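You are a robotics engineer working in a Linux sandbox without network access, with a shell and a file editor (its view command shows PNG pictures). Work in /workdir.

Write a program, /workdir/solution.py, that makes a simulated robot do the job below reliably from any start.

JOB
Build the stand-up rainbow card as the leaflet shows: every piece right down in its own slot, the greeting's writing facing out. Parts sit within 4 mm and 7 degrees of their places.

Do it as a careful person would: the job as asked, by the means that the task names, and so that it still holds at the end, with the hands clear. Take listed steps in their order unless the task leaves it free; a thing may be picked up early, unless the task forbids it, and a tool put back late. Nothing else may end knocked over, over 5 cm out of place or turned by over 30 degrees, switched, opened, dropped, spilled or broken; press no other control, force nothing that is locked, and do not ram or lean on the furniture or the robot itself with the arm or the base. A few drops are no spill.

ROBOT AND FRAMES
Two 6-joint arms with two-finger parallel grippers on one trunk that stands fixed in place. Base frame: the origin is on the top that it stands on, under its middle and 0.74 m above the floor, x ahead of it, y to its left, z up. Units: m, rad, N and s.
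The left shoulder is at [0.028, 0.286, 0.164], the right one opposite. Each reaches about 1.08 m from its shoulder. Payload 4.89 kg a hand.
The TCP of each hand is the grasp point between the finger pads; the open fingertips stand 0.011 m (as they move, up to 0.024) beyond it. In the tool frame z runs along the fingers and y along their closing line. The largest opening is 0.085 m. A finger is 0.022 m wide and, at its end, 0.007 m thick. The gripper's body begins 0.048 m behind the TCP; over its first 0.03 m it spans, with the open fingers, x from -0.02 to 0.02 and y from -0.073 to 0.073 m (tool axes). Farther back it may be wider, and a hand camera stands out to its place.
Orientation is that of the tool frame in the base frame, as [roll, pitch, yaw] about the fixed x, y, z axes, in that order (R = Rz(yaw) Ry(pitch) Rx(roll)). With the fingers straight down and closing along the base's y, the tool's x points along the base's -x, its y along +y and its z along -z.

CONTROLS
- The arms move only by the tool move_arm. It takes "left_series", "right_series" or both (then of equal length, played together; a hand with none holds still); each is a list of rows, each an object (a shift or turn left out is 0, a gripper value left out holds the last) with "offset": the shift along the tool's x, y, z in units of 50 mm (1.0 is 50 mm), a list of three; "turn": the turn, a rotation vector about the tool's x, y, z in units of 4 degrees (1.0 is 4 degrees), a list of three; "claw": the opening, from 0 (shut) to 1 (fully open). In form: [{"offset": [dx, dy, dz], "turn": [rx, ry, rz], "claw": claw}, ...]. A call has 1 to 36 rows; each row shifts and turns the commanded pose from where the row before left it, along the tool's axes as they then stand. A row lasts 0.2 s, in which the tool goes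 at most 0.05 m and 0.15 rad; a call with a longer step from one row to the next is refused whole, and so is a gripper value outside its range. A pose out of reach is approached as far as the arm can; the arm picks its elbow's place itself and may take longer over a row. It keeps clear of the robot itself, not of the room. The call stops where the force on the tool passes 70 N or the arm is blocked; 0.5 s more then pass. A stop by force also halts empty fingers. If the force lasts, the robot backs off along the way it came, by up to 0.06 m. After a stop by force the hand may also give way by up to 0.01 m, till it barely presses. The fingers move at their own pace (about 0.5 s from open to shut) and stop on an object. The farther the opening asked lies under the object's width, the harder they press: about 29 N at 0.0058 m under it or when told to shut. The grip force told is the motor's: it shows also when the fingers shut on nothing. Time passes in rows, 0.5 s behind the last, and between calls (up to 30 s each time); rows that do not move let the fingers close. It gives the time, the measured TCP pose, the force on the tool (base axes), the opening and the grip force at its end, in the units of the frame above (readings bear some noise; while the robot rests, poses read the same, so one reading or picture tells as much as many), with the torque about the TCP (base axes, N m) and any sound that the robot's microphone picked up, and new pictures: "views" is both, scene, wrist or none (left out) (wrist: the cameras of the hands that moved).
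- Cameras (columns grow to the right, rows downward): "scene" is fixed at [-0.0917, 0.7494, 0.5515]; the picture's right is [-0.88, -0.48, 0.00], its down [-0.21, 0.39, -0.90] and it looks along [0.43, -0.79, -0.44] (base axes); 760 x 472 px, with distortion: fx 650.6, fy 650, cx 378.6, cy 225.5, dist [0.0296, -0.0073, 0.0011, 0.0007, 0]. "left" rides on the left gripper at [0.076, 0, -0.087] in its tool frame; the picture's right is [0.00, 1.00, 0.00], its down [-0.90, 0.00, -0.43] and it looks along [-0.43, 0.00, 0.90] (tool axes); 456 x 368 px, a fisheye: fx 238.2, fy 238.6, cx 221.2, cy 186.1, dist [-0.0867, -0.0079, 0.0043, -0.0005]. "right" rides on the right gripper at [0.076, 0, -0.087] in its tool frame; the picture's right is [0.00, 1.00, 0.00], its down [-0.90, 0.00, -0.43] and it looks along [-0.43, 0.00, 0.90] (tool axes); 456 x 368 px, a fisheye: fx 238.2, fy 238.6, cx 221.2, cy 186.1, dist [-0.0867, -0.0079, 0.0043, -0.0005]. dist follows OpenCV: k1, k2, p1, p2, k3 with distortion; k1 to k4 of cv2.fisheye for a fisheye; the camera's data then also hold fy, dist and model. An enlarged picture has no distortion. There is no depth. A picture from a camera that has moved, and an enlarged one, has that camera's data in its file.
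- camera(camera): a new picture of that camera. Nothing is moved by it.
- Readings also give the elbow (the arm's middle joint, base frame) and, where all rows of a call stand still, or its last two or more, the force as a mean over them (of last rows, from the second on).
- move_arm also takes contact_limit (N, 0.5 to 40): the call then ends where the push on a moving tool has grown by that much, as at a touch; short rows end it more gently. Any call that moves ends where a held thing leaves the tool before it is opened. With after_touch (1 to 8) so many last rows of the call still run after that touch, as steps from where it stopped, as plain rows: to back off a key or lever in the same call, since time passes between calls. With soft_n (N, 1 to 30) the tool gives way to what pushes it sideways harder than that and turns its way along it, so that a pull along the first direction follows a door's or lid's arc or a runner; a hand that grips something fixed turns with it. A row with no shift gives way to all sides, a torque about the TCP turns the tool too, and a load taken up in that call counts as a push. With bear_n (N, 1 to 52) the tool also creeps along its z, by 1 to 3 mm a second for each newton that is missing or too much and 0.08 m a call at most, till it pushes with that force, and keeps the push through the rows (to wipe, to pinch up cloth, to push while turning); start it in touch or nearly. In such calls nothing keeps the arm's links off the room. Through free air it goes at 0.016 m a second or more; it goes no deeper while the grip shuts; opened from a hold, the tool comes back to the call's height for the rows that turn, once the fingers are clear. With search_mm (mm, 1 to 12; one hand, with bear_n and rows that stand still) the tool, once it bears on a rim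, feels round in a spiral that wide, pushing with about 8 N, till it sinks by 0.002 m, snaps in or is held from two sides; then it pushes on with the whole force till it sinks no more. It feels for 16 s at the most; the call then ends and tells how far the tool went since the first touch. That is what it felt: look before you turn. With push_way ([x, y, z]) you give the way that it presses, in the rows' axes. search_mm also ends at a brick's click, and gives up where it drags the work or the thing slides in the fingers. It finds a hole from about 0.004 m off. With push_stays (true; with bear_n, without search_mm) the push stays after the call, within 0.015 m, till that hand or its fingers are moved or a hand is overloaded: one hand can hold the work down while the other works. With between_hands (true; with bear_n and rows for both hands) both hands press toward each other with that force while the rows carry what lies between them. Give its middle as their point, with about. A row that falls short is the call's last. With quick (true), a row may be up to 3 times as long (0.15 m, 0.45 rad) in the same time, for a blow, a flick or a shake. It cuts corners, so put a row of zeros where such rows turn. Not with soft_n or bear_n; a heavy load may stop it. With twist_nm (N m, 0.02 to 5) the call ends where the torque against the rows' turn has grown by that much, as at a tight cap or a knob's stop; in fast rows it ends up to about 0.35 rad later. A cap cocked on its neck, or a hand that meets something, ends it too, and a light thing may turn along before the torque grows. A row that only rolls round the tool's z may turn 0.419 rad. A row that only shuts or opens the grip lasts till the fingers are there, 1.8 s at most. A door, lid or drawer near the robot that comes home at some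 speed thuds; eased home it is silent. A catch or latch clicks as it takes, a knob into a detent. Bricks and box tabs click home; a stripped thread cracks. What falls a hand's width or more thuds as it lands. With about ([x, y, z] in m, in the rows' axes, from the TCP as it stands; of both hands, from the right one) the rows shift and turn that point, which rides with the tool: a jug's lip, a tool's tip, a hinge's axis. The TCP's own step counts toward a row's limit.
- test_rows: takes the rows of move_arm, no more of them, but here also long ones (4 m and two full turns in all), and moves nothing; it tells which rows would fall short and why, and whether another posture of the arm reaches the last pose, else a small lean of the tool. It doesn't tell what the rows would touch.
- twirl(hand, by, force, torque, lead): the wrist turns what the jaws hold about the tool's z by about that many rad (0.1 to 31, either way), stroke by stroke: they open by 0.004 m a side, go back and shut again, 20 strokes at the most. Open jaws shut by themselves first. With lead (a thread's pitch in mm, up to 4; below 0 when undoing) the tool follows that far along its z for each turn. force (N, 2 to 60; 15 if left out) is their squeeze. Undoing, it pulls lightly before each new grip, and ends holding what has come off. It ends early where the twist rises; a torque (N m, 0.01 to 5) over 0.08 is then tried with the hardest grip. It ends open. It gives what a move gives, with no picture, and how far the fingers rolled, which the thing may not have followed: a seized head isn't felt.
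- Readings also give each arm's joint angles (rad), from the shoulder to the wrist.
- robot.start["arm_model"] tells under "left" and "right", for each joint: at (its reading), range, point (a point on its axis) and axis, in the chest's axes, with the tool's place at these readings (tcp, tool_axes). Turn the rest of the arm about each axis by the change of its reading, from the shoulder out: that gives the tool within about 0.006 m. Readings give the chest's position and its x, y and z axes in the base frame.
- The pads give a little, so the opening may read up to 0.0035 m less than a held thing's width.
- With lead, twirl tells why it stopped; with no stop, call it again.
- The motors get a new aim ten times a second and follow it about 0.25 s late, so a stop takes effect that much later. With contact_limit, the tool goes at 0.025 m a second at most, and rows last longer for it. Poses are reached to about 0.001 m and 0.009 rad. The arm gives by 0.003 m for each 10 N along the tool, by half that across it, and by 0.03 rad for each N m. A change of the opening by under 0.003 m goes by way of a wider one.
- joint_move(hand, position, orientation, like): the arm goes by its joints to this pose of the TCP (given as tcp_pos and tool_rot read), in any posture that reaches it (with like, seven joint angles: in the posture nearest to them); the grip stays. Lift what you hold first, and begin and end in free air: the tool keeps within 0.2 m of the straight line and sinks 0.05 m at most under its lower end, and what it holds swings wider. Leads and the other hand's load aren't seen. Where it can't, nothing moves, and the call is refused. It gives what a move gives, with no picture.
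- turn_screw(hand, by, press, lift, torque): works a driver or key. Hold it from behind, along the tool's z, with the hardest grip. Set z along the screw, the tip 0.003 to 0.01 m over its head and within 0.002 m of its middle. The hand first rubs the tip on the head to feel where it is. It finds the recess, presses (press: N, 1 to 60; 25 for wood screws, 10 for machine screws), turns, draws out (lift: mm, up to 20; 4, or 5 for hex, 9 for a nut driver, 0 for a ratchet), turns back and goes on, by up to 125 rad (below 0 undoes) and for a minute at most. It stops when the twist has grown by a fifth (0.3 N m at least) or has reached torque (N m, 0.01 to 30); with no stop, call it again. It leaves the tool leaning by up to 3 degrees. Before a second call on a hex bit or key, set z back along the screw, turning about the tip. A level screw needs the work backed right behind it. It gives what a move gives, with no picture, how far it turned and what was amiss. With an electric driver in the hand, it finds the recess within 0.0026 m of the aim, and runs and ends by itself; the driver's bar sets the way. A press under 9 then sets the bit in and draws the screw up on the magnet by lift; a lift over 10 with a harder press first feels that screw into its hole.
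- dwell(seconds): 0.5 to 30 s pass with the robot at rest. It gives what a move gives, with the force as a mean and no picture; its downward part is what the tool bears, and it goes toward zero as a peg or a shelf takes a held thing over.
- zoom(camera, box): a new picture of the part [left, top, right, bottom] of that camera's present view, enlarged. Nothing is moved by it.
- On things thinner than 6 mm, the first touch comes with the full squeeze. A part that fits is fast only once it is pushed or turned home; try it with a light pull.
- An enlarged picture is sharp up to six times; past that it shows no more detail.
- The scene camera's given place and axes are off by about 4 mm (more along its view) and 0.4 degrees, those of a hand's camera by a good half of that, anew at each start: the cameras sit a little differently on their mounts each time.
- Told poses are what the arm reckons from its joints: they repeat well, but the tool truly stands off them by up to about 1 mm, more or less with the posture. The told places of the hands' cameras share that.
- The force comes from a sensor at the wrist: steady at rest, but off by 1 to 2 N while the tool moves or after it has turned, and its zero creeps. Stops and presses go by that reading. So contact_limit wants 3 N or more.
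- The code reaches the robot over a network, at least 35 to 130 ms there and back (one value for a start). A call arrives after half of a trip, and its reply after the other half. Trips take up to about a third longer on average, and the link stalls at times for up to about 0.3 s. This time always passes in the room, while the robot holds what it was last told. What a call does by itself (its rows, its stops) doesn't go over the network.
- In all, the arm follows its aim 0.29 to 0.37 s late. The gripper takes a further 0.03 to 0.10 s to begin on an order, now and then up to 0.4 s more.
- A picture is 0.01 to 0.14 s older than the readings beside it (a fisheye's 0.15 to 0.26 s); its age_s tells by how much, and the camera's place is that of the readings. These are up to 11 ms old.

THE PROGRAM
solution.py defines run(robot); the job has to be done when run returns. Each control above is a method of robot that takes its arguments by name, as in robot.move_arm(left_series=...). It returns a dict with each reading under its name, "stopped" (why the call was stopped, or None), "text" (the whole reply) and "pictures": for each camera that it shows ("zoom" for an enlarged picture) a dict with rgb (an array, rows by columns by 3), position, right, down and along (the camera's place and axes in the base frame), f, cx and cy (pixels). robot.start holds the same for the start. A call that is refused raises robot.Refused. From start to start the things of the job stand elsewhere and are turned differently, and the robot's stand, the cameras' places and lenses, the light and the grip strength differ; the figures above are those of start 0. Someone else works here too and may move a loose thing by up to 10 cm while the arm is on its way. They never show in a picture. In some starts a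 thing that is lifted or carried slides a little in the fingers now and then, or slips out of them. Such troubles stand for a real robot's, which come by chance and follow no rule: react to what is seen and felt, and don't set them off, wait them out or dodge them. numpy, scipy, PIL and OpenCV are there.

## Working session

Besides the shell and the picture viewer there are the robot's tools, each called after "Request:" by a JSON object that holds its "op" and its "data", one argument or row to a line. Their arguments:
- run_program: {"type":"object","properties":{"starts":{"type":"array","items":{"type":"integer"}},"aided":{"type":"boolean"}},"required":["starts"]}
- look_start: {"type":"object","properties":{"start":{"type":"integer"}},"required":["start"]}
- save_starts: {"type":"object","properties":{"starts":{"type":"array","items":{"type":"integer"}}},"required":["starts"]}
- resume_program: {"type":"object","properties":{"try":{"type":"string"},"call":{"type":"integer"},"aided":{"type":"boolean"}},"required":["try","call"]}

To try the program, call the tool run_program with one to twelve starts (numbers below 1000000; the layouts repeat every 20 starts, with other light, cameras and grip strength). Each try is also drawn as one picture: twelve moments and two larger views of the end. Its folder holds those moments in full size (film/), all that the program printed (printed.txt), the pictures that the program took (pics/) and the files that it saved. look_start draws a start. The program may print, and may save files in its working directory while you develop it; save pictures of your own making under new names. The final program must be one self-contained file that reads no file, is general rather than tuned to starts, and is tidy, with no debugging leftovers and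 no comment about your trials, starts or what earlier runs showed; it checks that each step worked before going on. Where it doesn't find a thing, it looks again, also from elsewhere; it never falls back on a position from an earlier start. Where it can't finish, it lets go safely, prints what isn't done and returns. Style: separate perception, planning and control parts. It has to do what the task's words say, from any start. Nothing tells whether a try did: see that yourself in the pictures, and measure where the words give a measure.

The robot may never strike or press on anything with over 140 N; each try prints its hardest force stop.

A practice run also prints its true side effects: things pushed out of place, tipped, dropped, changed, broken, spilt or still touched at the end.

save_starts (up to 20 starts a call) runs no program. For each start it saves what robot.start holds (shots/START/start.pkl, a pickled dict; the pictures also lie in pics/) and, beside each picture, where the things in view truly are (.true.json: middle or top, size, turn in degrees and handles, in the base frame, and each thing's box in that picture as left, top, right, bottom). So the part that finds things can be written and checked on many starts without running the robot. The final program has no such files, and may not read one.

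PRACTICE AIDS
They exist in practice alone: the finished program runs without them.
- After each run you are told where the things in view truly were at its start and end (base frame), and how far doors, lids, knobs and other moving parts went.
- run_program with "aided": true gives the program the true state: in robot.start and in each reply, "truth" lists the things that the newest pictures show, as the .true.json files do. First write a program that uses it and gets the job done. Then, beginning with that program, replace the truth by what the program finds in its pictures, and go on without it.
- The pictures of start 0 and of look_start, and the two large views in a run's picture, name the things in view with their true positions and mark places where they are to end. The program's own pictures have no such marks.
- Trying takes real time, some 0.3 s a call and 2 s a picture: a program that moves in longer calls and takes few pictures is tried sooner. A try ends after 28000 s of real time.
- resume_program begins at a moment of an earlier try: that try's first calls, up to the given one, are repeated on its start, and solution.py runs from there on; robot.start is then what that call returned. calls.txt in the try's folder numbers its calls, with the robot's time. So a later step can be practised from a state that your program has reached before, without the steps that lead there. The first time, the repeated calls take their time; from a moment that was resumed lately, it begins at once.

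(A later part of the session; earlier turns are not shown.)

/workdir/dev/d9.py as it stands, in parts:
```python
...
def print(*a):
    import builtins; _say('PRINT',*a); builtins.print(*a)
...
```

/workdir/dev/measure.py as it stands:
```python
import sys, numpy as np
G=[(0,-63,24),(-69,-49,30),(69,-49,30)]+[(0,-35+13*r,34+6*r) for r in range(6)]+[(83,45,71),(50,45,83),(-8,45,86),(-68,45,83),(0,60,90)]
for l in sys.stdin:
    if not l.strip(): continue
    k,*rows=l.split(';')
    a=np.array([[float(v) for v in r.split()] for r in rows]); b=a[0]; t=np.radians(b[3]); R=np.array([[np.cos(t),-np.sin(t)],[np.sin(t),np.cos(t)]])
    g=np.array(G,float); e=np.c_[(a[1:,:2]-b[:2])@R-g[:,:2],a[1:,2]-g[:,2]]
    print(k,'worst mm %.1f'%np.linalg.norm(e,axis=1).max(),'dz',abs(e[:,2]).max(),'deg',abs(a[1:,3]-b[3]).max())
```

Request:
{"op": "run_program", "data": {
  "starts": [706,60380,61381,62382,63384,64385,65389,66398,67387,68388,69390,70394]
}}

```text
start 706: the program ran to its end; ended at 880 s after 536 calls; force stops 0; side effects: none; picture: runs/063_start706/film.png
truly, at the start (base frame, m): slotted card base middle [0.303, 0.061, 0.01], turned -34.0 degrees; greeting banner middle [0.256, -0.185, 0.024], turned -93.0 degrees; paper cloud middle [0.31, -0.141, 0.03], turned -93.0 degrees; paper cloud middle [0.305, -0.235, 0.03], turned -93.0 degrees; purple rainbow arch middle [0.245, 0.367, 0.034], turned -96.0 degrees; blue rainbow arch middle [0.279, 0.364, 0.04], turned -96.0 degrees; green rainbow arch middle [0.313, 0.36, 0.046], turned -96.0 degrees; yellow rainbow arch middle [0.347, 0.357, 0.052], turned -96.0 degrees; orange rainbow arch middle [0.38, 0.353, 0.058], turned -96.0 degrees; red rainbow arch middle [0.414, 0.35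, 0.064], turned -96.0 degrees; pink paper balloon middle [0.366, -0.148, 0.071], turned -93.0 degrees; teal paper balloon middle [0.361, -0.232, 0.083], turned -93.0 degrees; purple paper balloon middle [0.421, -0.232, 0.086], turned -93.0 degrees; paper sun middle [0.425, -0.153, 0.083], turned -93.0 degrees; sky panel middle [0.447, 0.347, 0.09], turned -96.0 degrees; rainbow card leaflet middle [0.601, 0.049, 0.133], turned -93.0 degrees
truly, at the end (base frame, m): slotted card base middle [0.303, 0.058, 0.01], turned -34.0 degrees; greeting banner middle [0.267, 0.006, 0.024], turned -34.0 degrees; paper cloud middle [0.218, 0.056, 0.03], turned -34.0 degrees; paper cloud middle [0.332, -0.022, 0.03], turned -34.0 degrees; purple rainbow arch middle [0.283, 0.029, 0.034], turned -34.0 degrees; blue rainbow arch middle [0.291, 0.04, 0.04], turned -34.0 degrees; green rainbow arch middle [0.297, 0.051, 0.046], turned -34.0 degrees; yellow rainbow arch middle [0.305, 0.061, 0.052], turned -34.0 degrees; orange rainbow arch middle [0.313, 0.072, 0.058], turned -34.0 degrees; red rainbow arch middle [0.321, 0.083, 0.064], turned -34.0 degrees; pink paper balloon middle [0.397, 0.05, 0.071], turned -34.0 degrees; teal paper balloon middle [0.37, 0.068, 0.083], turned -34.0 degrees; purple paper balloon middle [0.322, 0.099, 0.086], turned -34.0 degrees; paper sun middle [0.272, 0.133, 0.083], turned -34.0 degrees; sky panel middle [0.336, 0.107, 0.09], turned -34.0 degrees; wide drying rack middle [0.347, 0.357, 0.01], turned -96.0 degrees
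The purple arch: it slipped out of the fingers.
The card is built.

start 60380: the program ran to its end; ended at 703 s after 404 calls; force stops 0; side effects: none; picture: runs/063_start60380/film.png
truly, at the start (base frame, m): slotted card base middle [0.238, -0.045, 0.01], turned 6.0 degrees; greeting banner middle [0.262, -0.277, 0.024], turned -84.0 degrees; paper cloud middle [0.309, -0.225, 0.03], turned -84.0 degrees; paper cloud middle [0.319, -0.319, 0.03], turned -84.0 degrees; purple rainbow arch middle [0.238, 0.267, 0.034], turned -87.0 degrees; blue rainbow arch middle [0.272, 0.269, 0.04], turned -87.0 degrees; green rainbow arch middle [0.306, 0.271, 0.046], turned -87.0 degrees; yellow rainbow arch middle [0.34, 0.272, 0.052], turned -87.0 degrees; orange rainbow arch middle [0.374, 0.274, 0.058], turned -87.0 degrees; red rainbow arch middle [0.408, 0.276, 0.064], turned -87.0 degrees; pink paper balloon middle [0.366, -0.224, 0.071], turned -84.0 degrees; teal paper balloon middle [0.373, -0.308, 0.083], turned -84.0 degrees; purple paper balloon middle [0.433, -0.3, 0.086], turned -84.0 degrees; paper sun middle [0.424, -0.22, 0.083], turned -84.0 degrees; sky panel middle [0.44, 0.278, 0.09], turned -87.0 degrees; narrow drying rack middle [0.347, -0.269, 0.01], turned -84.0 degrees
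truly, at the end (base frame, m): slotted card base middle [0.238, -0.046, 0.01], turned 5.0 degrees; greeting banner middle [0.244, -0.109, 0.024], turned 5.0 degrees; paper cloud middle [0.174, -0.102, 0.03], turned 5.0 degrees; paper cloud middle [0.312, -0.089, 0.03], turned 5.0 degrees; purple rainbow arch middle [0.241, -0.081, 0.034], turned 5.0 degrees; blue rainbow arch middle [0.241, -0.068, 0.04], turned 5.0 degrees; green rainbow arch middle [0.239, -0.055, 0.046], turned 5.0 degrees; yellow rainbow arch middle [0.238, -0.042, 0.052], turned 5.0 degrees; orange rainbow arch middle [0.237, -0.028, 0.058], turned 5.0 degrees; red rainbow arch middle [0.235, -0.015, 0.064], turned 5.0 degrees; pink paper balloon middle [0.316, 0.006, 0.071], turned 6.0 degrees; teal paper balloon middle [0.284, 0.004, 0.083], turned 5.0 degrees; purple paper balloon middle [0.226, -0.002, 0.086], turned 5.0 degrees; paper sun middle [0.166, -0.008, 0.083], turned 5.0 degrees; sky panel middle [0.232, 0.013, 0.09], turned 5.0 degrees; narrow drying rack middle [0.346, -0.269, 0.01], turned -84.0 degrees
The card is built.

start 61381: the program ran to its end; ended at 828 s after 440 calls; force stops 0; side effects: none; picture: runs/063_start61381/film.png
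truly, at the start (base frame, m): slotted card base middle [0.308, 0.114, 0.01], turned 80.0 degrees; greeting banner middle [0.21, -0.144, 0.024], turned -91.0 degrees; paper cloud middle [0.263, -0.098, 0.03], turned -91.0 degrees; paper cloud middle [0.261, -0.192, 0.03], turned -91.0 degrees; purple rainbow arch middle [0.193, 0.387, 0.034], turned -80.0 degrees; blue rainbow arch middle [0.226, 0.393, 0.04], turned -80.0 degrees; green rainbow arch middle [0.26, 0.398, 0.046], turned -80.0 degrees; yellow rainbow arch middle [0.293, 0.404, 0.052], turned -80.0 degrees; orange rainbow arch middle [0.327, 0.41, 0.058], turned -80.0 degrees; red rainbow arch middle [0.36, 0.416, 0.064], turned -80.0 degrees; pink paper balloon middle [0.319, -0.104, 0.071], turned -91.0 degrees; teal paper balloon middle [0.316, -0.188, 0.083], turned -91.0 degrees; purple paper balloon middle [0.376, -0.187, 0.086], turned -91.0 degrees; paper sun middle [0.378, -0.107, 0.083], turned -91.0 degrees; sky panel middle [0.393, 0.421, 0.09], turned -80.0 degrees; rainbow card leaflet middle [0.546, 0.123, 0.133], turned -89.0 degrees
truly, at the end (base frame, m): slotted card base middle [0.311, 0.113, 0.01], turned 79.0 degrees; greeting banner middle [0.373, 0.101, 0.024], turned 79.0 degrees; paper cloud middle [0.346, 0.037, 0.03], turned 79.0 degrees; paper cloud middle [0.372, 0.172, 0.03], turned 79.0 degrees; purple rainbow arch middle [0.345, 0.107, 0.034], turned 79.0 degrees; blue rainbow arch middle [0.333, 0.11, 0.04], turned 79.0 degrees; green rainbow arch middle [0.32, 0.112, 0.046], turned 79.0 degrees; yellow rainbow arch middle [0.306, 0.115, 0.052], turned 79.0 degrees; orange rainbow arch middle [0.293, 0.117, 0.058], turned 79.0 degrees; red rainbow arch middle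 [0.28, 0.119, 0.064], turned 79.0 degrees; pink paper balloon middle [0.281, 0.203, 0.071], turned 79.0 degrees; teal paper balloon middle [0.276, 0.171, 0.083], turned 79.0 degrees; purple paper balloon middle [0.265, 0.114, 0.086], turned 79.0 degrees; paper sun middle [0.254, 0.055, 0.083], turned 79.0 degrees; sky panel middle [0.252, 0.124, 0.09], turned 79.0 degrees; rainbow card leaflet middle [0.546, 0.123, 0.133], turned -89.0 degrees
The card is built.

start 62382: the program ran to its end; ended at 784 s after 445 calls; force stops 0; side effects: none; picture: runs/063_start62382/film.png
truly, at the start (base frame, m): slotted card base middle [0.212, 0.085, 0.01], turned 4.0 degrees; greeting banner middle [0.263, -0.202, 0.024], turned -91.0 degrees; paper cloud middle [0.316, -0.156, 0.03], turned -91.0 degrees; paper cloud middle [0.315, -0.25, 0.03], turned -91.0 degrees; purple rainbow arch middle [0.238, 0.31, 0.034], turned -90.0 degrees; blue rainbow arch middle [0.272, 0.31, 0.04], turned -90.0 degrees; green rainbow arch middle [0.306, 0.31, 0.046], turned -90.0 degrees; yellow rainbow arch middle [0.34, 0.31, 0.052], turned -90.0 degrees; orange rainbow arch middle [0.374, 0.31, 0.058], turned -90.0 degrees; red rainbow arch middle [0.408, 0.31, 0.064], turned -90.0 degrees; pink paper balloon middle [0.372, -0.161, 0.071], turned -91.0 degrees; teal paper balloon middle [0.37, -0.245, 0.083], turned -91.0 degrees; purple paper balloon middle [0.43, -0.244, 0.086], turned -91.0 degrees; paper sun middle [0.431, -0.164, 0.083], turned -91.0 degrees; sky panel middle [0.441, 0.31, 0.09], turned -90.0 degrees; rainbow card leaflet middle [0.594, 0.098, 0.133], turned -88.0 degrees
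truly, at the end (base frame, m): slotted card base middle [0.212, 0.083, 0.01], turned 4.0 degrees; greeting banner middle [0.216, 0.021, 0.024], turned 4.0 degrees; paper cloud middle [0.147, 0.03, 0.03], turned 4.0 degrees; paper cloud middle [0.284, 0.039, 0.03], turned 4.0 degrees; purple rainbow arch middle [0.215, 0.048, 0.034], turned 4.0 degrees; blue rainbow arch middle [0.214, 0.061, 0.04], turned 4.0 degrees; green rainbow arch middle [0.213, 0.074, 0.046], turned 4.0 degrees; yellow rainbow arch middle [0.212, 0.087, 0.052], turned 4.0 degrees; orange rainbow arch middle [0.211, 0.1, 0.058], turned 4.0 degrees; red rainbow arch middle [0.21, 0.114, 0.064], turned 4.0 degrees; pink paper balloon middle [0.291, 0.134, 0.071], turned 4.0 degrees; teal paper balloon middle [0.259, 0.131, 0.083], turned 4.0 degrees; purple paper balloon middle [0.201, 0.128, 0.086], turned 4.0 degrees; paper sun middle [0.141, 0.124, 0.083], turned 4.0 degrees; sky panel middle [0.208, 0.143, 0.09], turned 4.0 degrees; wide drying rack middle [0.34, 0.31, 0.01], turned -90.0 degrees
The greeting banner: it slipped out of the fingers.
The card is built.

start 63384: the program ran to its end; ended at 730 s after 397 calls; force stops 0; side effects: none; picture: runs/063_start63384/film.png
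truly, at the start (base frame, m): slotted card base middle [0.17, -0.075, 0.01], turned 65.0 degrees; greeting banner middle [0.207, -0.328, 0.024], turned -90.0 degrees; paper cloud middle [0.259, -0.28, 0.03], turned -90.0 degrees; paper cloud middle [0.26, -0.374, 0.03], turned -90.0 degrees; purple rainbow arch middle [0.194, 0.21, 0.034], turned -83.0 degrees; blue rainbow arch middle [0.228, 0.214, 0.04], turned -83.0 degrees; green rainbow arch middle [0.262, 0.219, 0.046], turned -83.0 degrees; yellow rainbow arch middle [0.295, 0.223, 0.052], turned -83.0 degrees; orange rainbow arch middle [0.329, 0.227, 0.058], turned -83.0 degrees; red rainbow arch middle [0.363, 0.232, 0.064], turned -83.0 degrees; pink paper balloon middle [0.316, -0.285, 0.071], turned -90.0 degrees; teal paper balloon middle [0.315, -0.369, 0.083], turned -90.0 degrees; purple paper balloon middle [0.375, -0.367, 0.086], turned -90.0 degrees; paper sun middle [0.375, -0.287, 0.083], turned -90.0 degrees; sky panel middle [0.395, 0.236, 0.09], turned -83.0 degrees; rainbow card leaflet middle [0.541, -0.064, 0.133], turned -89.0 degrees
truly, at the end (base frame, m): slotted card base middle [0.173, -0.076, 0.01], turned 64.0 degrees; greeting banner middle [0.23, -0.104, 0.024], turned 64.0 degrees; paper cloud middle [0.187, -0.159, 0.03], turned 64.0 degrees; paper cloud middle [0.248, -0.035, 0.03], turned 64.0 degrees; purple rainbow arch middle [0.205, -0.092, 0.034], turned 64.0 degrees; blue rainbow arch middle [0.193, -0.085, 0.04], turned 64.0 degrees; green rainbow arch middle [0.181, -0.08, 0.046], turned 64.0 degrees; yellow rainbow arch middle [0.17, -0.074, 0.052], turned 64.0 degrees; orange rainbow arch middle [0.158, -0.069, 0.058], turned 64.0 degrees; red rainbow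 arch middle [0.145, -0.062, 0.064], turned 64.0 degrees; pink paper balloon middle [0.169, 0.018, 0.071], turned 64.0 degrees; teal paper balloon middle [0.154, -0.011, 0.083], turned 64.0 degrees; purple paper balloon middle [0.129, -0.063, 0.086], turned 64.0 degrees; paper sun middle [0.103, -0.117, 0.083], turned 64.0 degrees; sky panel middle [0.119, -0.05, 0.09], turned 64.0 degrees; narrow drying rack middle [0.293, -0.327, 0.01], turned -90.0 degrees
The card is built.

start 64385: the program ran to its end; ended at 777 s after 436 calls; force stops 0; side effects: none; picture: runs/063_start64385/film.png
truly, at the start (base frame, m): slotted card base middle [0.189, 0.075, 0.01], turned 39.0 degrees; greeting banner middle [0.26, -0.181, 0.024], turned -90.0 degrees; paper cloud middle [0.312, -0.134, 0.03], turned -90.0 degrees; paper cloud middle [0.312, -0.228, 0.03], turned -90.0 degrees; purple rainbow arch middle [0.243, 0.365, 0.034], turned -95.0 degrees; blue rainbow arch middle [0.277, 0.362, 0.04], turned -95.0 degrees; green rainbow arch middle [0.311, 0.359, 0.046], turned -95.0 degrees; yellow rainbow arch middle [0.345, 0.356, 0.052], turned -95.0 degrees; orange rainbow arch middle [0.379, 0.353, 0.058], turned -95.0 degrees; red rainbow arch middle [0.412, 0.349, 0.064], turned -95.0 degrees; pink paper balloon middle [0.369, -0.139, 0.071], turned -90.0 degrees; teal paper balloon middle [0.367, -0.223, 0.083], turned -90.0 degrees; purple paper balloon middle [0.427, -0.221, 0.086], turned -90.0 degrees; paper sun middle [0.427, -0.141, 0.083], turned -90.0 degrees; sky panel middle [0.445, 0.346, 0.09], turned -95.0 degrees; rainbow card leaflet middle [0.588, 0.032, 0.133], turned -89.0 degrees
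truly, at the end (base frame, m): slotted card base middle [0.192, 0.073, 0.01], turned 38.0 degrees; greeting banner middle [0.231, 0.024, 0.024], turned 38.0 degrees; paper cloud middle [0.168, -0.008, 0.03], turned 38.0 degrees; paper cloud middle [0.277, 0.077, 0.03], turned 38.0 degrees; purple rainbow arch middle [0.214, 0.046, 0.034], turned 38.0 degrees; blue rainbow arch middle [0.206, 0.056, 0.04], turned 38.0 degrees; green rainbow arch middle [0.197, 0.066, 0.046], turned 38.0 degrees; yellow rainbow arch middle [0.189, 0.077, 0.052], turned 38.0 degrees; orange rainbow arch middle [0.182, 0.087, 0.058], turned 38.0 degrees; red rainbow arch middle [0.173, 0.098, 0.064], turned 38.0 degrees; pink paper balloon middle [0.229, 0.16, 0.071], turned 38.0 degrees; teal paper balloon middle [0.203, 0.139, 0.083], turned 38.0 degrees; purple paper balloon middle [0.158, 0.104, 0.086], turned 38.0 degrees; paper sun middle [0.11, 0.067, 0.083], turned 38.0 degrees; sky panel middle [0.155, 0.121, 0.09], turned 38.0 degrees; wide drying rack middle [0.345, 0.356, 0.01], turned -95.0 degrees
The card is built.

start 65389: the program ran to its end; ended at 823 s after 465 calls; force stops 0; side effects: none; picture: runs/063_start65389/film.png
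truly, at the start (base frame, m): slotted card base middle [0.372, -0.032, 0.01], turned 95.0 degrees; greeting banner middle [0.269, -0.258, 0.024], turned -87.0 degrees; paper cloud middle [0.318, -0.208, 0.03], turned -87.0 degrees; paper cloud middle [0.324, -0.302, 0.03], turned -87.0 degrees; purple rainbow arch middle [0.239, 0.217, 0.034], turned -82.0 degrees; blue rainbow arch middle [0.272, 0.221, 0.04], turned -82.0 degrees; green rainbow arch middle [0.306, 0.226, 0.046], turned -82.0 degrees; yellow rainbow arch middle [0.34, 0.231, 0.052], turned -82.0 degrees; orange rainbow arch middle [0.373, 0.236, 0.058], turned -82.0 degrees; red rainbow arch middle [0.407, 0.241, 0.064], turned -82.0 degrees; pink paper balloon middle [0.375, -0.21, 0.071], turned -87.0 degrees; teal paper balloon middle [0.379, -0.294, 0.083], turned -87.0 degrees; purple paper balloon middle [0.439, -0.288, 0.086], turned -87.0 degrees; paper sun middle [0.434, -0.208, 0.083], turned -87.0 degrees; sky panel middle [0.439, 0.246, 0.09], turned -82.0 degrees; rainbow card leaflet middle [0.607, -0.015, 0.133], turned -89.0 degrees
truly, at the end (base frame, m): slotted card base middle [0.374, -0.032, 0.01], turned 94.0 degrees; greeting banner middle [0.436, -0.027, 0.024], turned 94.0 degrees; paper cloud middle [0.428, -0.097, 0.03], turned 94.0 degrees; paper cloud middle [0.418, 0.041, 0.03], turned 94.0 degrees; purple rainbow arch middle [0.408, -0.029, 0.034], turned 94.0 degrees; blue rainbow arch middle [0.396, -0.03, 0.04], turned 94.0 degrees; green rainbow arch middle [0.383, -0.031, 0.046], turned 94.0 degrees; yellow rainbow arch middle [0.37, -0.032, 0.052], turned 94.0 degrees; orange rainbow arch middle [0.356, -0.033, 0.058], turned 94.0 degrees; red rainbow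 arch middle [0.344, -0.033, 0.064], turned 94.0 degrees; pink paper balloon middle [0.324, 0.047, 0.071], turned 94.0 degrees; teal paper balloon middle [0.325, 0.014, 0.083], turned 94.0 degrees; purple paper balloon middle [0.328, -0.043, 0.086], turned 94.0 degrees; paper sun middle [0.335, -0.102, 0.083], turned 94.0 degrees; sky panel middle [0.314, -0.036, 0.09], turned 94.0 degrees; narrow drying rack middle [0.354, -0.253, 0.01], turned -87.0 degrees
The card is built.

start 66398: the program ran to its end; ended at 847 s after 471 calls; force stops 0; side effects: none; picture: runs/063_start66398/film.png
truly, at the start (base frame, m): slotted card base middle [0.331, 0.13, 0.01], turned -8.0 degrees; greeting banner middle [0.265, -0.133, 0.024], turned -89.0 degrees; paper cloud middle [0.317, -0.086, 0.03], turned -89.0 degrees; paper cloud middle [0.318, -0.18, 0.03], turned -89.0 degrees; purple rainbow arch middle [0.239, 0.422, 0.034], turned -88.0 degrees; blue rainbow arch middle [0.273, 0.424, 0.04], turned -88.0 degrees; green rainbow arch middle [0.307, 0.425, 0.046], turned -88.0 degrees; yellow rainbow arch middle [0.341, 0.426, 0.052], turned -88.0 degrees; orange rainbow arch middle [0.375, 0.427, 0.058], turned -88.0 degrees; red rainbow arch middle [0.409, 0.429, 0.064], turned -88.0 degrees; pink paper balloon middle [0.374, -0.09, 0.071], turned -89.0 degrees; teal paper balloon middle [0.373, -0.174, 0.083], turned -89.0 degrees; purple paper balloon middle [0.433, -0.171, 0.086], turned -89.0 degrees; paper sun middle [0.433, -0.092, 0.083], turned -89.0 degrees; sky panel middle [0.442, 0.43, 0.09], turned -88.0 degrees; rainbow card leaflet middle [0.607, 0.097, 0.133], turned -93.0 degrees
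truly, at the end (base frame, m): slotted card base middle [0.331, 0.128, 0.01], turned -9.0 degrees; greeting banner middle [0.321, 0.066, 0.024], turned -9.0 degrees; paper cloud middle [0.255, 0.09, 0.03], turned -9.0 degrees; paper cloud middle [0.392, 0.069, 0.03], turned -9.0 degrees; purple rainbow arch middle [0.325, 0.093, 0.034], turned -9.0 degrees; blue rainbow arch middle [0.327, 0.106, 0.04], turned -9.0 degrees; green rainbow arch middle [0.329, 0.119, 0.046], turned -9.0 degrees; yellow rainbow arch middle [0.332, 0.132, 0.052], turned -9.0 degrees; orange rainbow arch middle [0.334, 0.144, 0.058], turned -9.0 degrees; red rainbow arch middle [0.335, 0.157, 0.064], turned -9.0 degrees; pink paper balloon middle [0.419, 0.159, 0.071], turned -9.0 degrees; teal paper balloon middle [0.387, 0.165, 0.083], turned -9.0 degrees; purple paper balloon middle [0.33, 0.174, 0.086], turned -9.0 degrees; paper sun middle [0.27, 0.183, 0.083], turned -9.0 degrees; sky panel middle [0.34, 0.187, 0.09], turned -9.0 degrees; wide drying rack middle [0.341, 0.426, 0.01], turned -88.0 degrees
The card is built.

start 67387: the program ran to its end; ended at 717 s after 405 calls; force stops 0; side effects: none; picture: runs/063_start67387/film.png
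truly, at the start (base frame, m): slotted card base middle [0.28, -0.114, 0.01], turned -23.0 degrees; greeting banner middle [0.262, -0.357, 0.024], turned -82.0 degrees; paper cloud middle [0.307, -0.303, 0.03], turned -82.0 degrees; paper cloud middle [0.32, -0.396, 0.03], turned -82.0 degrees; purple rainbow arch middle [0.24, 0.147, 0.034], turned -83.0 degrees; blue rainbow arch middle [0.273, 0.151, 0.04], turned -83.0 degrees; green rainbow arch middle [0.307, 0.155, 0.046], turned -83.0 degrees; yellow rainbow arch middle [0.341, 0.16, 0.052], turned -83.0 degrees; orange rainbow arch middle [0.375, 0.164, 0.058], turned -83.0 degrees; red rainbow arch middle [0.408, 0.169, 0.064], turned -83.0 degrees; pink paper balloon middle [0.364, -0.3, 0.071], turned -82.0 degrees; teal paper balloon middle [0.375, -0.383, 0.083], turned -82.0 degrees; purple paper balloon middle [0.434, -0.372, 0.086], turned -82.0 degrees; paper sun middle [0.422, -0.293, 0.083], turned -82.0 degrees; sky panel middle [0.441, 0.173, 0.09], turned -83.0 degrees; rainbow card leaflet middle [0.607, -0.089, 0.133], turned -90.0 degrees
truly, at the end (base frame, m): slotted card base middle [0.279, -0.118, 0.01], turned -24.0 degrees; greeting banner middle [0.253, -0.176, 0.024], turned -24.0 degrees; paper cloud middle [0.196, -0.135, 0.03], turned -24.0 degrees; paper cloud middle [0.321, -0.191, 0.03], turned -24.0 degrees; purple rainbow arch middle [0.265, -0.15, 0.034], turned -24.0 degrees; blue rainbow arch middle [0.27, -0.138, 0.04], turned -24.0 degrees; green rainbow arch middle [0.275, -0.126, 0.046], turned -24.0 degrees; yellow rainbow arch middle [0.281, -0.115, 0.052], turned -24.0 degrees; orange rainbow arch middle [0.285, -0.103, 0.058], turned -24.0 degrees; red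 rainbow arch middle [0.291, -0.09, 0.064], turned -24.0 degrees; pink paper balloon middle [0.373, -0.111, 0.071], turned -24.0 degrees; teal paper balloon middle [0.343, -0.098, 0.083], turned -24.0 degrees; purple paper balloon middle [0.289, -0.074, 0.086], turned -24.0 degrees; paper sun middle [0.235, -0.049, 0.083], turned -24.0 degrees; sky panel middle [0.303, -0.063, 0.09], turned -24.0 degrees; narrow drying rack middle [0.346, -0.345, 0.01], turned -82.0 degrees
The card is built.

start 68388: the program ran to its end; ended at 803 s after 460 calls; force stops 0; side effects: none; picture: runs/063_start68388/film.png
truly, at the start (base frame, m): slotted card base middle [0.257, -0.111, 0.01], turned -158.0 degrees; greeting banner middle [0.255, -0.345, 0.024], turned -90.0 degrees; paper cloud middle [0.307, -0.298, 0.03], turned -90.0 degrees; paper cloud middle [0.307, -0.392, 0.03], turned -90.0 degrees; purple rainbow arch middle [0.243, 0.119, 0.034], turned -82.0 degrees; blue rainbow arch middle [0.277, 0.124, 0.04], turned -82.0 degrees; green rainbow arch middle [0.31, 0.129, 0.046], turned -82.0 degrees; yellow rainbow arch middle [0.344, 0.134, 0.052], turned -82.0 degrees; orange rainbow arch middle [0.378, 0.139, 0.058], turned -82.0 degrees; red rainbow arch middle [0.411, 0.144, 0.064], turned -82.0 degrees; pink paper balloon middle [0.364, -0.303, 0.071], turned -90.0 degrees; teal paper balloon middle [0.363, -0.387, 0.083], turned -90.0 degrees; purple paper balloon middle [0.423, -0.385, 0.086], turned -90.0 degrees; paper sun middle [0.423, -0.305, 0.083], turned -90.0 degrees; sky panel middle [0.444, 0.149, 0.09], turned -82.0 degrees; rainbow card leaflet middle [0.6, -0.134, 0.133], turned -92.0 degrees
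truly, at the end (base frame, m): slotted card base middle [0.256, -0.108, 0.01], turned -159.0 degrees; greeting banner middle [0.233, -0.049, 0.024], turned -159.0 degrees; paper cloud middle [0.303, -0.038, 0.03], turned -159.0 degrees; paper cloud middle [0.174, -0.087, 0.03], turned -159.0 degrees; purple rainbow arch middle [0.243, -0.076, 0.034], turned -159.0 degrees; blue rainbow arch middle [0.248, -0.087, 0.04], turned -159.0 degrees; green rainbow arch middle [0.253, -0.1, 0.046], turned -159.0 degrees; yellow rainbow arch middle [0.257, -0.112, 0.052], turned -159.0 degrees; orange rainbow arch middle [0.262, -0.125, 0.058], turned -159.0 degrees; red rainbow arch middle [0.267, -0.137, 0.064], turned -159.0 degrees; pink paper balloon middle [0.194, -0.179, 0.071], turned -159.0 degrees; teal paper balloon middle [0.225, -0.168, 0.083], turned -159.0 degrees; purple paper balloon middle [0.279, -0.147, 0.086], turned -159.0 degrees; paper sun middle [0.335, -0.126, 0.083], turned -159.0 degrees; sky panel middle [0.277, -0.164, 0.09], turned -159.0 degrees; narrow drying rack middle [0.341, -0.345, 0.01], turned -90.0 degrees
The pink balloon: it slipped out of the fingers.
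The card is built.

start 69390: the program ran to its end; ended at 850 s after 467 calls; force stops 0; side effects: none; picture: runs/063_start69390/film.png
truly, at the start (base frame, m): slotted card base middle [0.191, -0.044, 0.01], turned -159.0 degrees; greeting banner middle [0.261, -0.304, 0.024], turned -92.0 degrees; paper cloud middle [0.315, -0.259, 0.03], turned -92.0 degrees; paper cloud middle [0.311, -0.353, 0.03], turned -92.0 degrees; purple rainbow arch middle [0.241, 0.246, 0.034], turned -96.0 degrees; blue rainbow arch middle [0.274, 0.242, 0.04], turned -96.0 degrees; green rainbow arch middle [0.308, 0.239, 0.046], turned -96.0 degrees; yellow rainbow arch middle [0.342, 0.235, 0.052], turned -96.0 degrees; orange rainbow arch middle [0.376, 0.232, 0.058], turned -96.0 degrees; red rainbow arch middle [0.41, 0.228, 0.064], turned -96.0 degrees; pink paper balloon middle [0.371, -0.266, 0.071], turned -92.0 degrees; teal paper balloon middle [0.367, -0.35, 0.083], turned -92.0 degrees; purple paper balloon middle [0.427, -0.35, 0.086], turned -92.0 degrees; paper sun middle [0.43, -0.27, 0.083], turned -92.0 degrees; sky panel middle [0.442, 0.225, 0.09], turned -96.0 degrees; rainbow card leaflet middle [0.598, -0.038, 0.133], turned -94.0 degrees
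truly, at the end (base frame, m): slotted card base middle [0.19, -0.041, 0.01], turned -158.0 degrees; greeting banner middle [0.166, 0.017, 0.024], turned -157.0 degrees; paper cloud middle [0.235, 0.031, 0.03], turned -158.0 degrees; paper cloud middle [0.107, -0.022, 0.03], turned -158.0 degrees; purple rainbow arch middle [0.177, -0.009, 0.034], turned -158.0 degrees; blue rainbow arch middle [0.181, -0.021, 0.04], turned -158.0 degrees; green rainbow arch middle [0.187, -0.033, 0.046], turned -158.0 degrees; yellow rainbow arch middle [0.191, -0.045, 0.052], turned -158.0 degrees; orange rainbow arch middle [0.196, -0.055, 0.058], turned -158.0 degrees; red rainbow arch middle [0.202, -0.069, 0.064], turned -158.0 degrees; pink paper balloon middle [0.13, -0.113, 0.071], turned -158.0 degrees; teal paper balloon middle [0.161, -0.102, 0.083], turned -158.0 degrees; purple paper balloon middle [0.214, -0.078, 0.086], turned -158.0 degrees; paper sun middle [0.27, -0.056, 0.083], turned -158.0 degrees; sky panel middle [0.212, -0.095, 0.09], turned -158.0 degrees; narrow drying rack middle [0.346, -0.307, 0.01], turned -92.0 degrees
The card is built.

start 70394: the program ran to its end; ended at 884 s after 506 calls; force stops 0; side effects: none; picture: runs/063_start70394/film.png
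truly, at the start (base frame, m): slotted card base middle [0.207, -0.06, 0.01], turned -28.0 degrees; greeting banner middle [0.209, -0.32, 0.024], turned -84.0 degrees; paper cloud middle [0.256, -0.268, 0.03], turned -84.0 degrees; paper cloud middle [0.266, -0.362, 0.03], turned -84.0 degrees; purple rainbow arch middle [0.195, 0.21, 0.034], turned -84.0 degrees; blue rainbow arch middle [0.229, 0.214, 0.04], turned -84.0 degrees; green rainbow arch middle [0.263, 0.217, 0.046], turned -84.0 degrees; yellow rainbow arch middle [0.297, 0.221, 0.052], turned -84.0 degrees; orange rainbow arch middle [0.33, 0.224, 0.058], turned -84.0 degrees; red rainbow arch middle [0.364, 0.228, 0.064], turned -84.0 degrees; pink paper balloon middle [0.313, -0.267, 0.071], turned -84.0 degrees; teal paper balloon middle [0.321, -0.351, 0.083], turned -84.0 degrees; purple paper balloon middle [0.38, -0.342, 0.086], turned -84.0 degrees; paper sun middle [0.371, -0.263, 0.083], turned -84.0 degrees; sky panel middle [0.397, 0.231, 0.09], turned -84.0 degrees; rainbow card leaflet middle [0.55, -0.023, 0.133], turned -86.0 degrees
truly, at the end (base frame, m): slotted card base middle [0.209, -0.061, 0.01], turned -28.0 degrees; greeting banner middle [0.179, -0.117, 0.024], turned -28.0 degrees; paper cloud middle [0.125, -0.071, 0.03], turned -28.0 degrees; paper cloud middle [0.246, -0.137, 0.03], turned -28.0 degrees; purple rainbow arch middle [0.192, -0.092, 0.034], turned -28.0 degrees; blue rainbow arch middle [0.198, -0.08, 0.04], turned -28.0 degrees; green rainbow arch middle [0.204, -0.069, 0.046], turned -28.0 degrees; yellow rainbow arch middle [0.211, -0.057, 0.052], turned -28.0 degrees; orange rainbow arch middle [0.217, -0.045, 0.058], turned -28.0 degrees; red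 rainbow arch middle [0.223, -0.034, 0.064], turned -28.0 degrees; pink paper balloon middle [0.302, -0.061, 0.071], turned -28.0 degrees; teal paper balloon middle [0.274, -0.045, 0.083], turned -28.0 degrees; purple paper balloon middle [0.223, -0.017, 0.086], turned -28.0 degrees; paper sun middle [0.17, 0.011, 0.083], turned -28.0 degrees; sky panel middle [0.237, -0.008, 0.09], turned -28.0 degrees; narrow drying rack middle [0.294, -0.311, 0.01], turned -84.0 degrees
The green arch: it slipped out of the fingers.
The green arch: it slipped out of the fingers.
The card is built.
```

```bash
cd /workdir && python3 dev/measure.py <<'E'
706;303 58 10 -34;267 6 24 -34;218 56 30 -34;332 -22 30 -34;283 29 34 -34;291 40 40 -34;297 51 46 -34;305 61 52 -34;313 72 58 -34;321 83 64 -34;397 50 71 -34;370 68 83 -34;322 99 86 -34;272 133 83 -34;336 107 90 -34
60380;238 -46 10 5;244 -109 24 5;174 -102 30 5;312 -89 30 5;241 -81 34 5;241 -68 40 5;239 -55 46 5;238 -42 52 5;237 -28 58 5;235 -15 64 5;316 6 71 6;284 4 83 5;226 -2 86 5;166 -8 83 5;232 13 90 5
61381;311 113 10 79;373 101 24 79;346 37 30 79;372 172 30 79;345 107 34 79;333 110 40 79;320 112 46 79;306 115 52 79;293 117 58 79;280 119 64 79;281 203 71 79;276 171 83 79;265 114 86 79;254 55 83 79;252 124 90 79
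62382;212 83 10 4;216 21 24 4;147 30 30 4;284 39 30 4;215 48 34 4;214 61 40 4;213 74 46 4;212 87 52 4;211 100 58 4;210 114 64 4;291 134 71 4;259 131 83 4;201 128 86 4;141 124 83 4;208 143 90 4
63384;173 -76 10 64;230 -104 24 64;187 -159 30 64;248 -35 30 64;205 -92 34 64;193 -85 40 64;181 -80 46 64;170 -74 52 64;158 -69 58 64;145 -62 64 64;169 18 71 64;154 -11 83 64;129 -63 86 64;103 -117 83 64;119 -50 90 64
64385;192 73 10 38;231 24 24 38;168 -8 30 38;277 77 30 38;214 46 34 38;206 56 40 38;197 66 46 38;189 77 52 38;182 87 58 38;173 98 64 38;229 160 71 38;203 139 83 38;158 104 86 38;110 67 83 38;155 121 90 38
65389;374 -32 10 94;436 -27 24 94;428 -97 30 94;418 41 30 94;408 -29 34 94;396 -30 40 94;383 -31 46 94;370 -32 52 94;356 -33 58 94;344 -33 64 94;324 47 71 94;325 14 83 94;328 -43 86 94;335 -102 83 94;314 -36 90 94
66398;331 128 10 -9;321 66 24 -9;255 90 30 -9;392 69 30 -9;325 93 34 -9;327 106 40 -9;329 119 46 -9;332 132 52 -9;334 144 58 -9;335 157 64 -9;419 159 71 -9;387 165 83 -9;330 174 86 -9;270 183 83 -9;340 187 90 -9
67387;279 -118 10 -24;253 -176 24 -24;196 -135 30 -24;321 -191 30 -24;265 -150 34 -24;270 -138 40 -24;275 -126 46 -24;281 -115 52 -24;285 -103 58 -24;291 -90 64 -24;373 -111 71 -24;343 -98 83 -24;289 -74 86 -24;235 -49 83 -24;303 -63 90 -24
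68388;256 -108 10 -159;233 -49 24 -159;303 -38 30 -159;174 -87 30 -159;243 -76 34 -159;248 -87 40 -159;253 -100 46 -159;257 -112 52 -159;262 -125 58 -159;267 -137 64 -159;194 -179 71 -159;225 -168 83 -159;279 -147 86 -159;335 -126 83 -159;277 -164 90 -159
69390;190 -41 10 -158;166 17 24 -157;235 31 30 -158;107 -22 30 -158;177 -9 34 -158;181 -21 40 -158;187 -33 46 -158;191 -45 52 -158;196 -55 58 -158;202 -69 64 -158;130 -113 71 -158;161 -102 83 -158;214 -78 86 -158;270 -56 83 -158;212 -95 90 -158
70394;209 -61 10 -28;179 -117 24 -28;125 -71 30 -28;246 -137 30 -28;192 -92 34 -28;198 -80 40 -28;204 -69 46 -28;211 -57 52 -28;217 -45 58 -28;223 -34 64 -28;302 -61 71 -28;274 -45 83 -28;223 -17 86 -28;170 11 83 -28;237 -8 90 -28
E
python3 - <<'E'
import cv2,glob,numpy as np
im=[cv2.resize(cv2.imread(sorted(glob.glob(d+'/film/*.png'))[-1]),(320,200),interpolation=cv2.INTER_AREA) for d in sorted(glob.glob('runs/063_*'))]
cv2.imwrite('dev/m.png',np.vstack([np.hstack(im[i:i+4]) for i in range(0,12,4)]))
import ast,re,collections
s=open('solution.py').read();t=ast.parse(s);w=collections.Counter(re.findall(r'\w+',s))
print('unused:',[n.name for n in ast.walk(t) if isinstance(n,(ast.FunctionDef,ast.ClassDef)) and w[n.name]<2]+[x.id for n in t.body if isinstance(n,ast.Assign) for x in n.targets if isinstance(x,ast.Name) and w[x.id]<2])
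E
cmp solution.py dev/final_063.py && echo same; grep -n "#" solution.py | grep -v "# ===\|# ----" | cut -c1-150
```

```text
706 worst mm 1.2 dz 0.0 deg 0.0
60380 worst mm 1.3 dz 0.0 deg 1.0
61381 worst mm 1.7 dz 0.0 deg 0.0
62382 worst mm 1.1 dz 0.0 deg 0.0
63384 worst mm 1.3 dz 0.0 deg 0.0
64385 worst mm 1.5 dz 0.0 deg 0.0
65389 worst mm 1.7 dz 0.0 deg 0.0
66398 worst mm 1.1 dz 0.0 deg 0.0
67387 worst mm 1.1 dz 0.0 deg 0.0
68388 worst mm 1.1 dz 0.0 deg 0.0
69390 worst mm 1.8 dz 0.0 deg 1.0
70394 worst mm 1.6 dz 0.0 deg 0.0
unused: []
same
70:# The kit
71:#
72:# A board's frame lies in the middle of its top face, x along the slots and y to the back.
73:# A piece's frame lies in the middle of its lower edge and has the axes of its board.
292:# Perception
481:        if not 0.8 * MM < side_width < 6 * MM:  # the two edges of a narrow side can't be told apart
914:# Planning
1385:# Control
1511:# The job
1665:                board.pose = old  # this one was measured from nearer
```

View /workdir/dev/m.png

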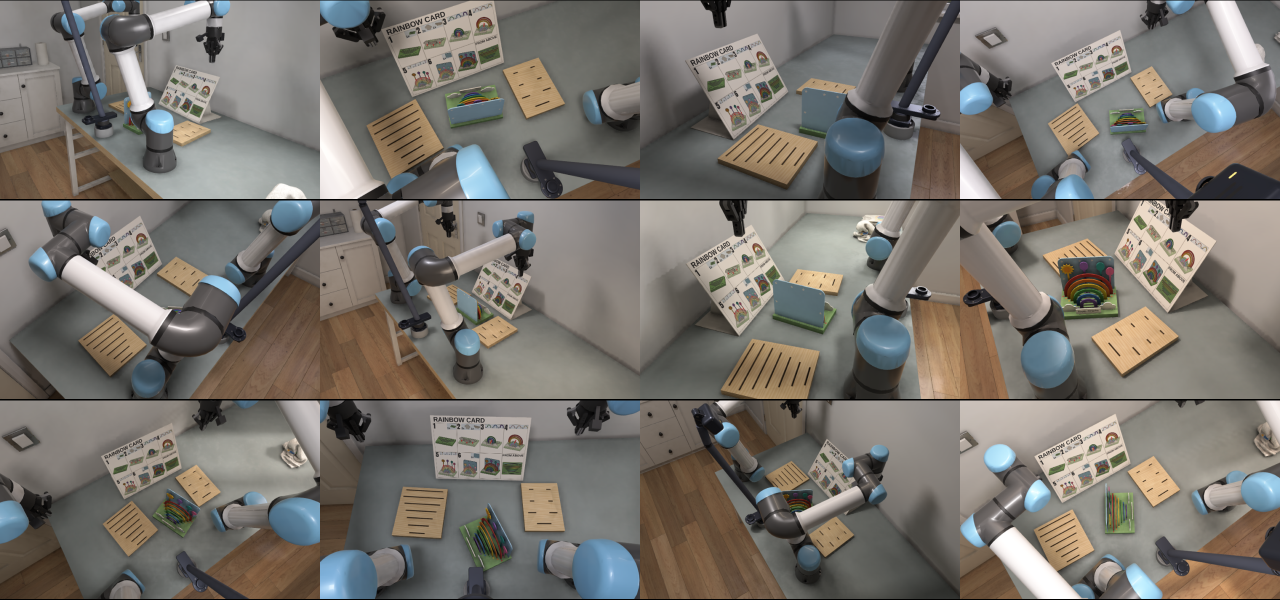

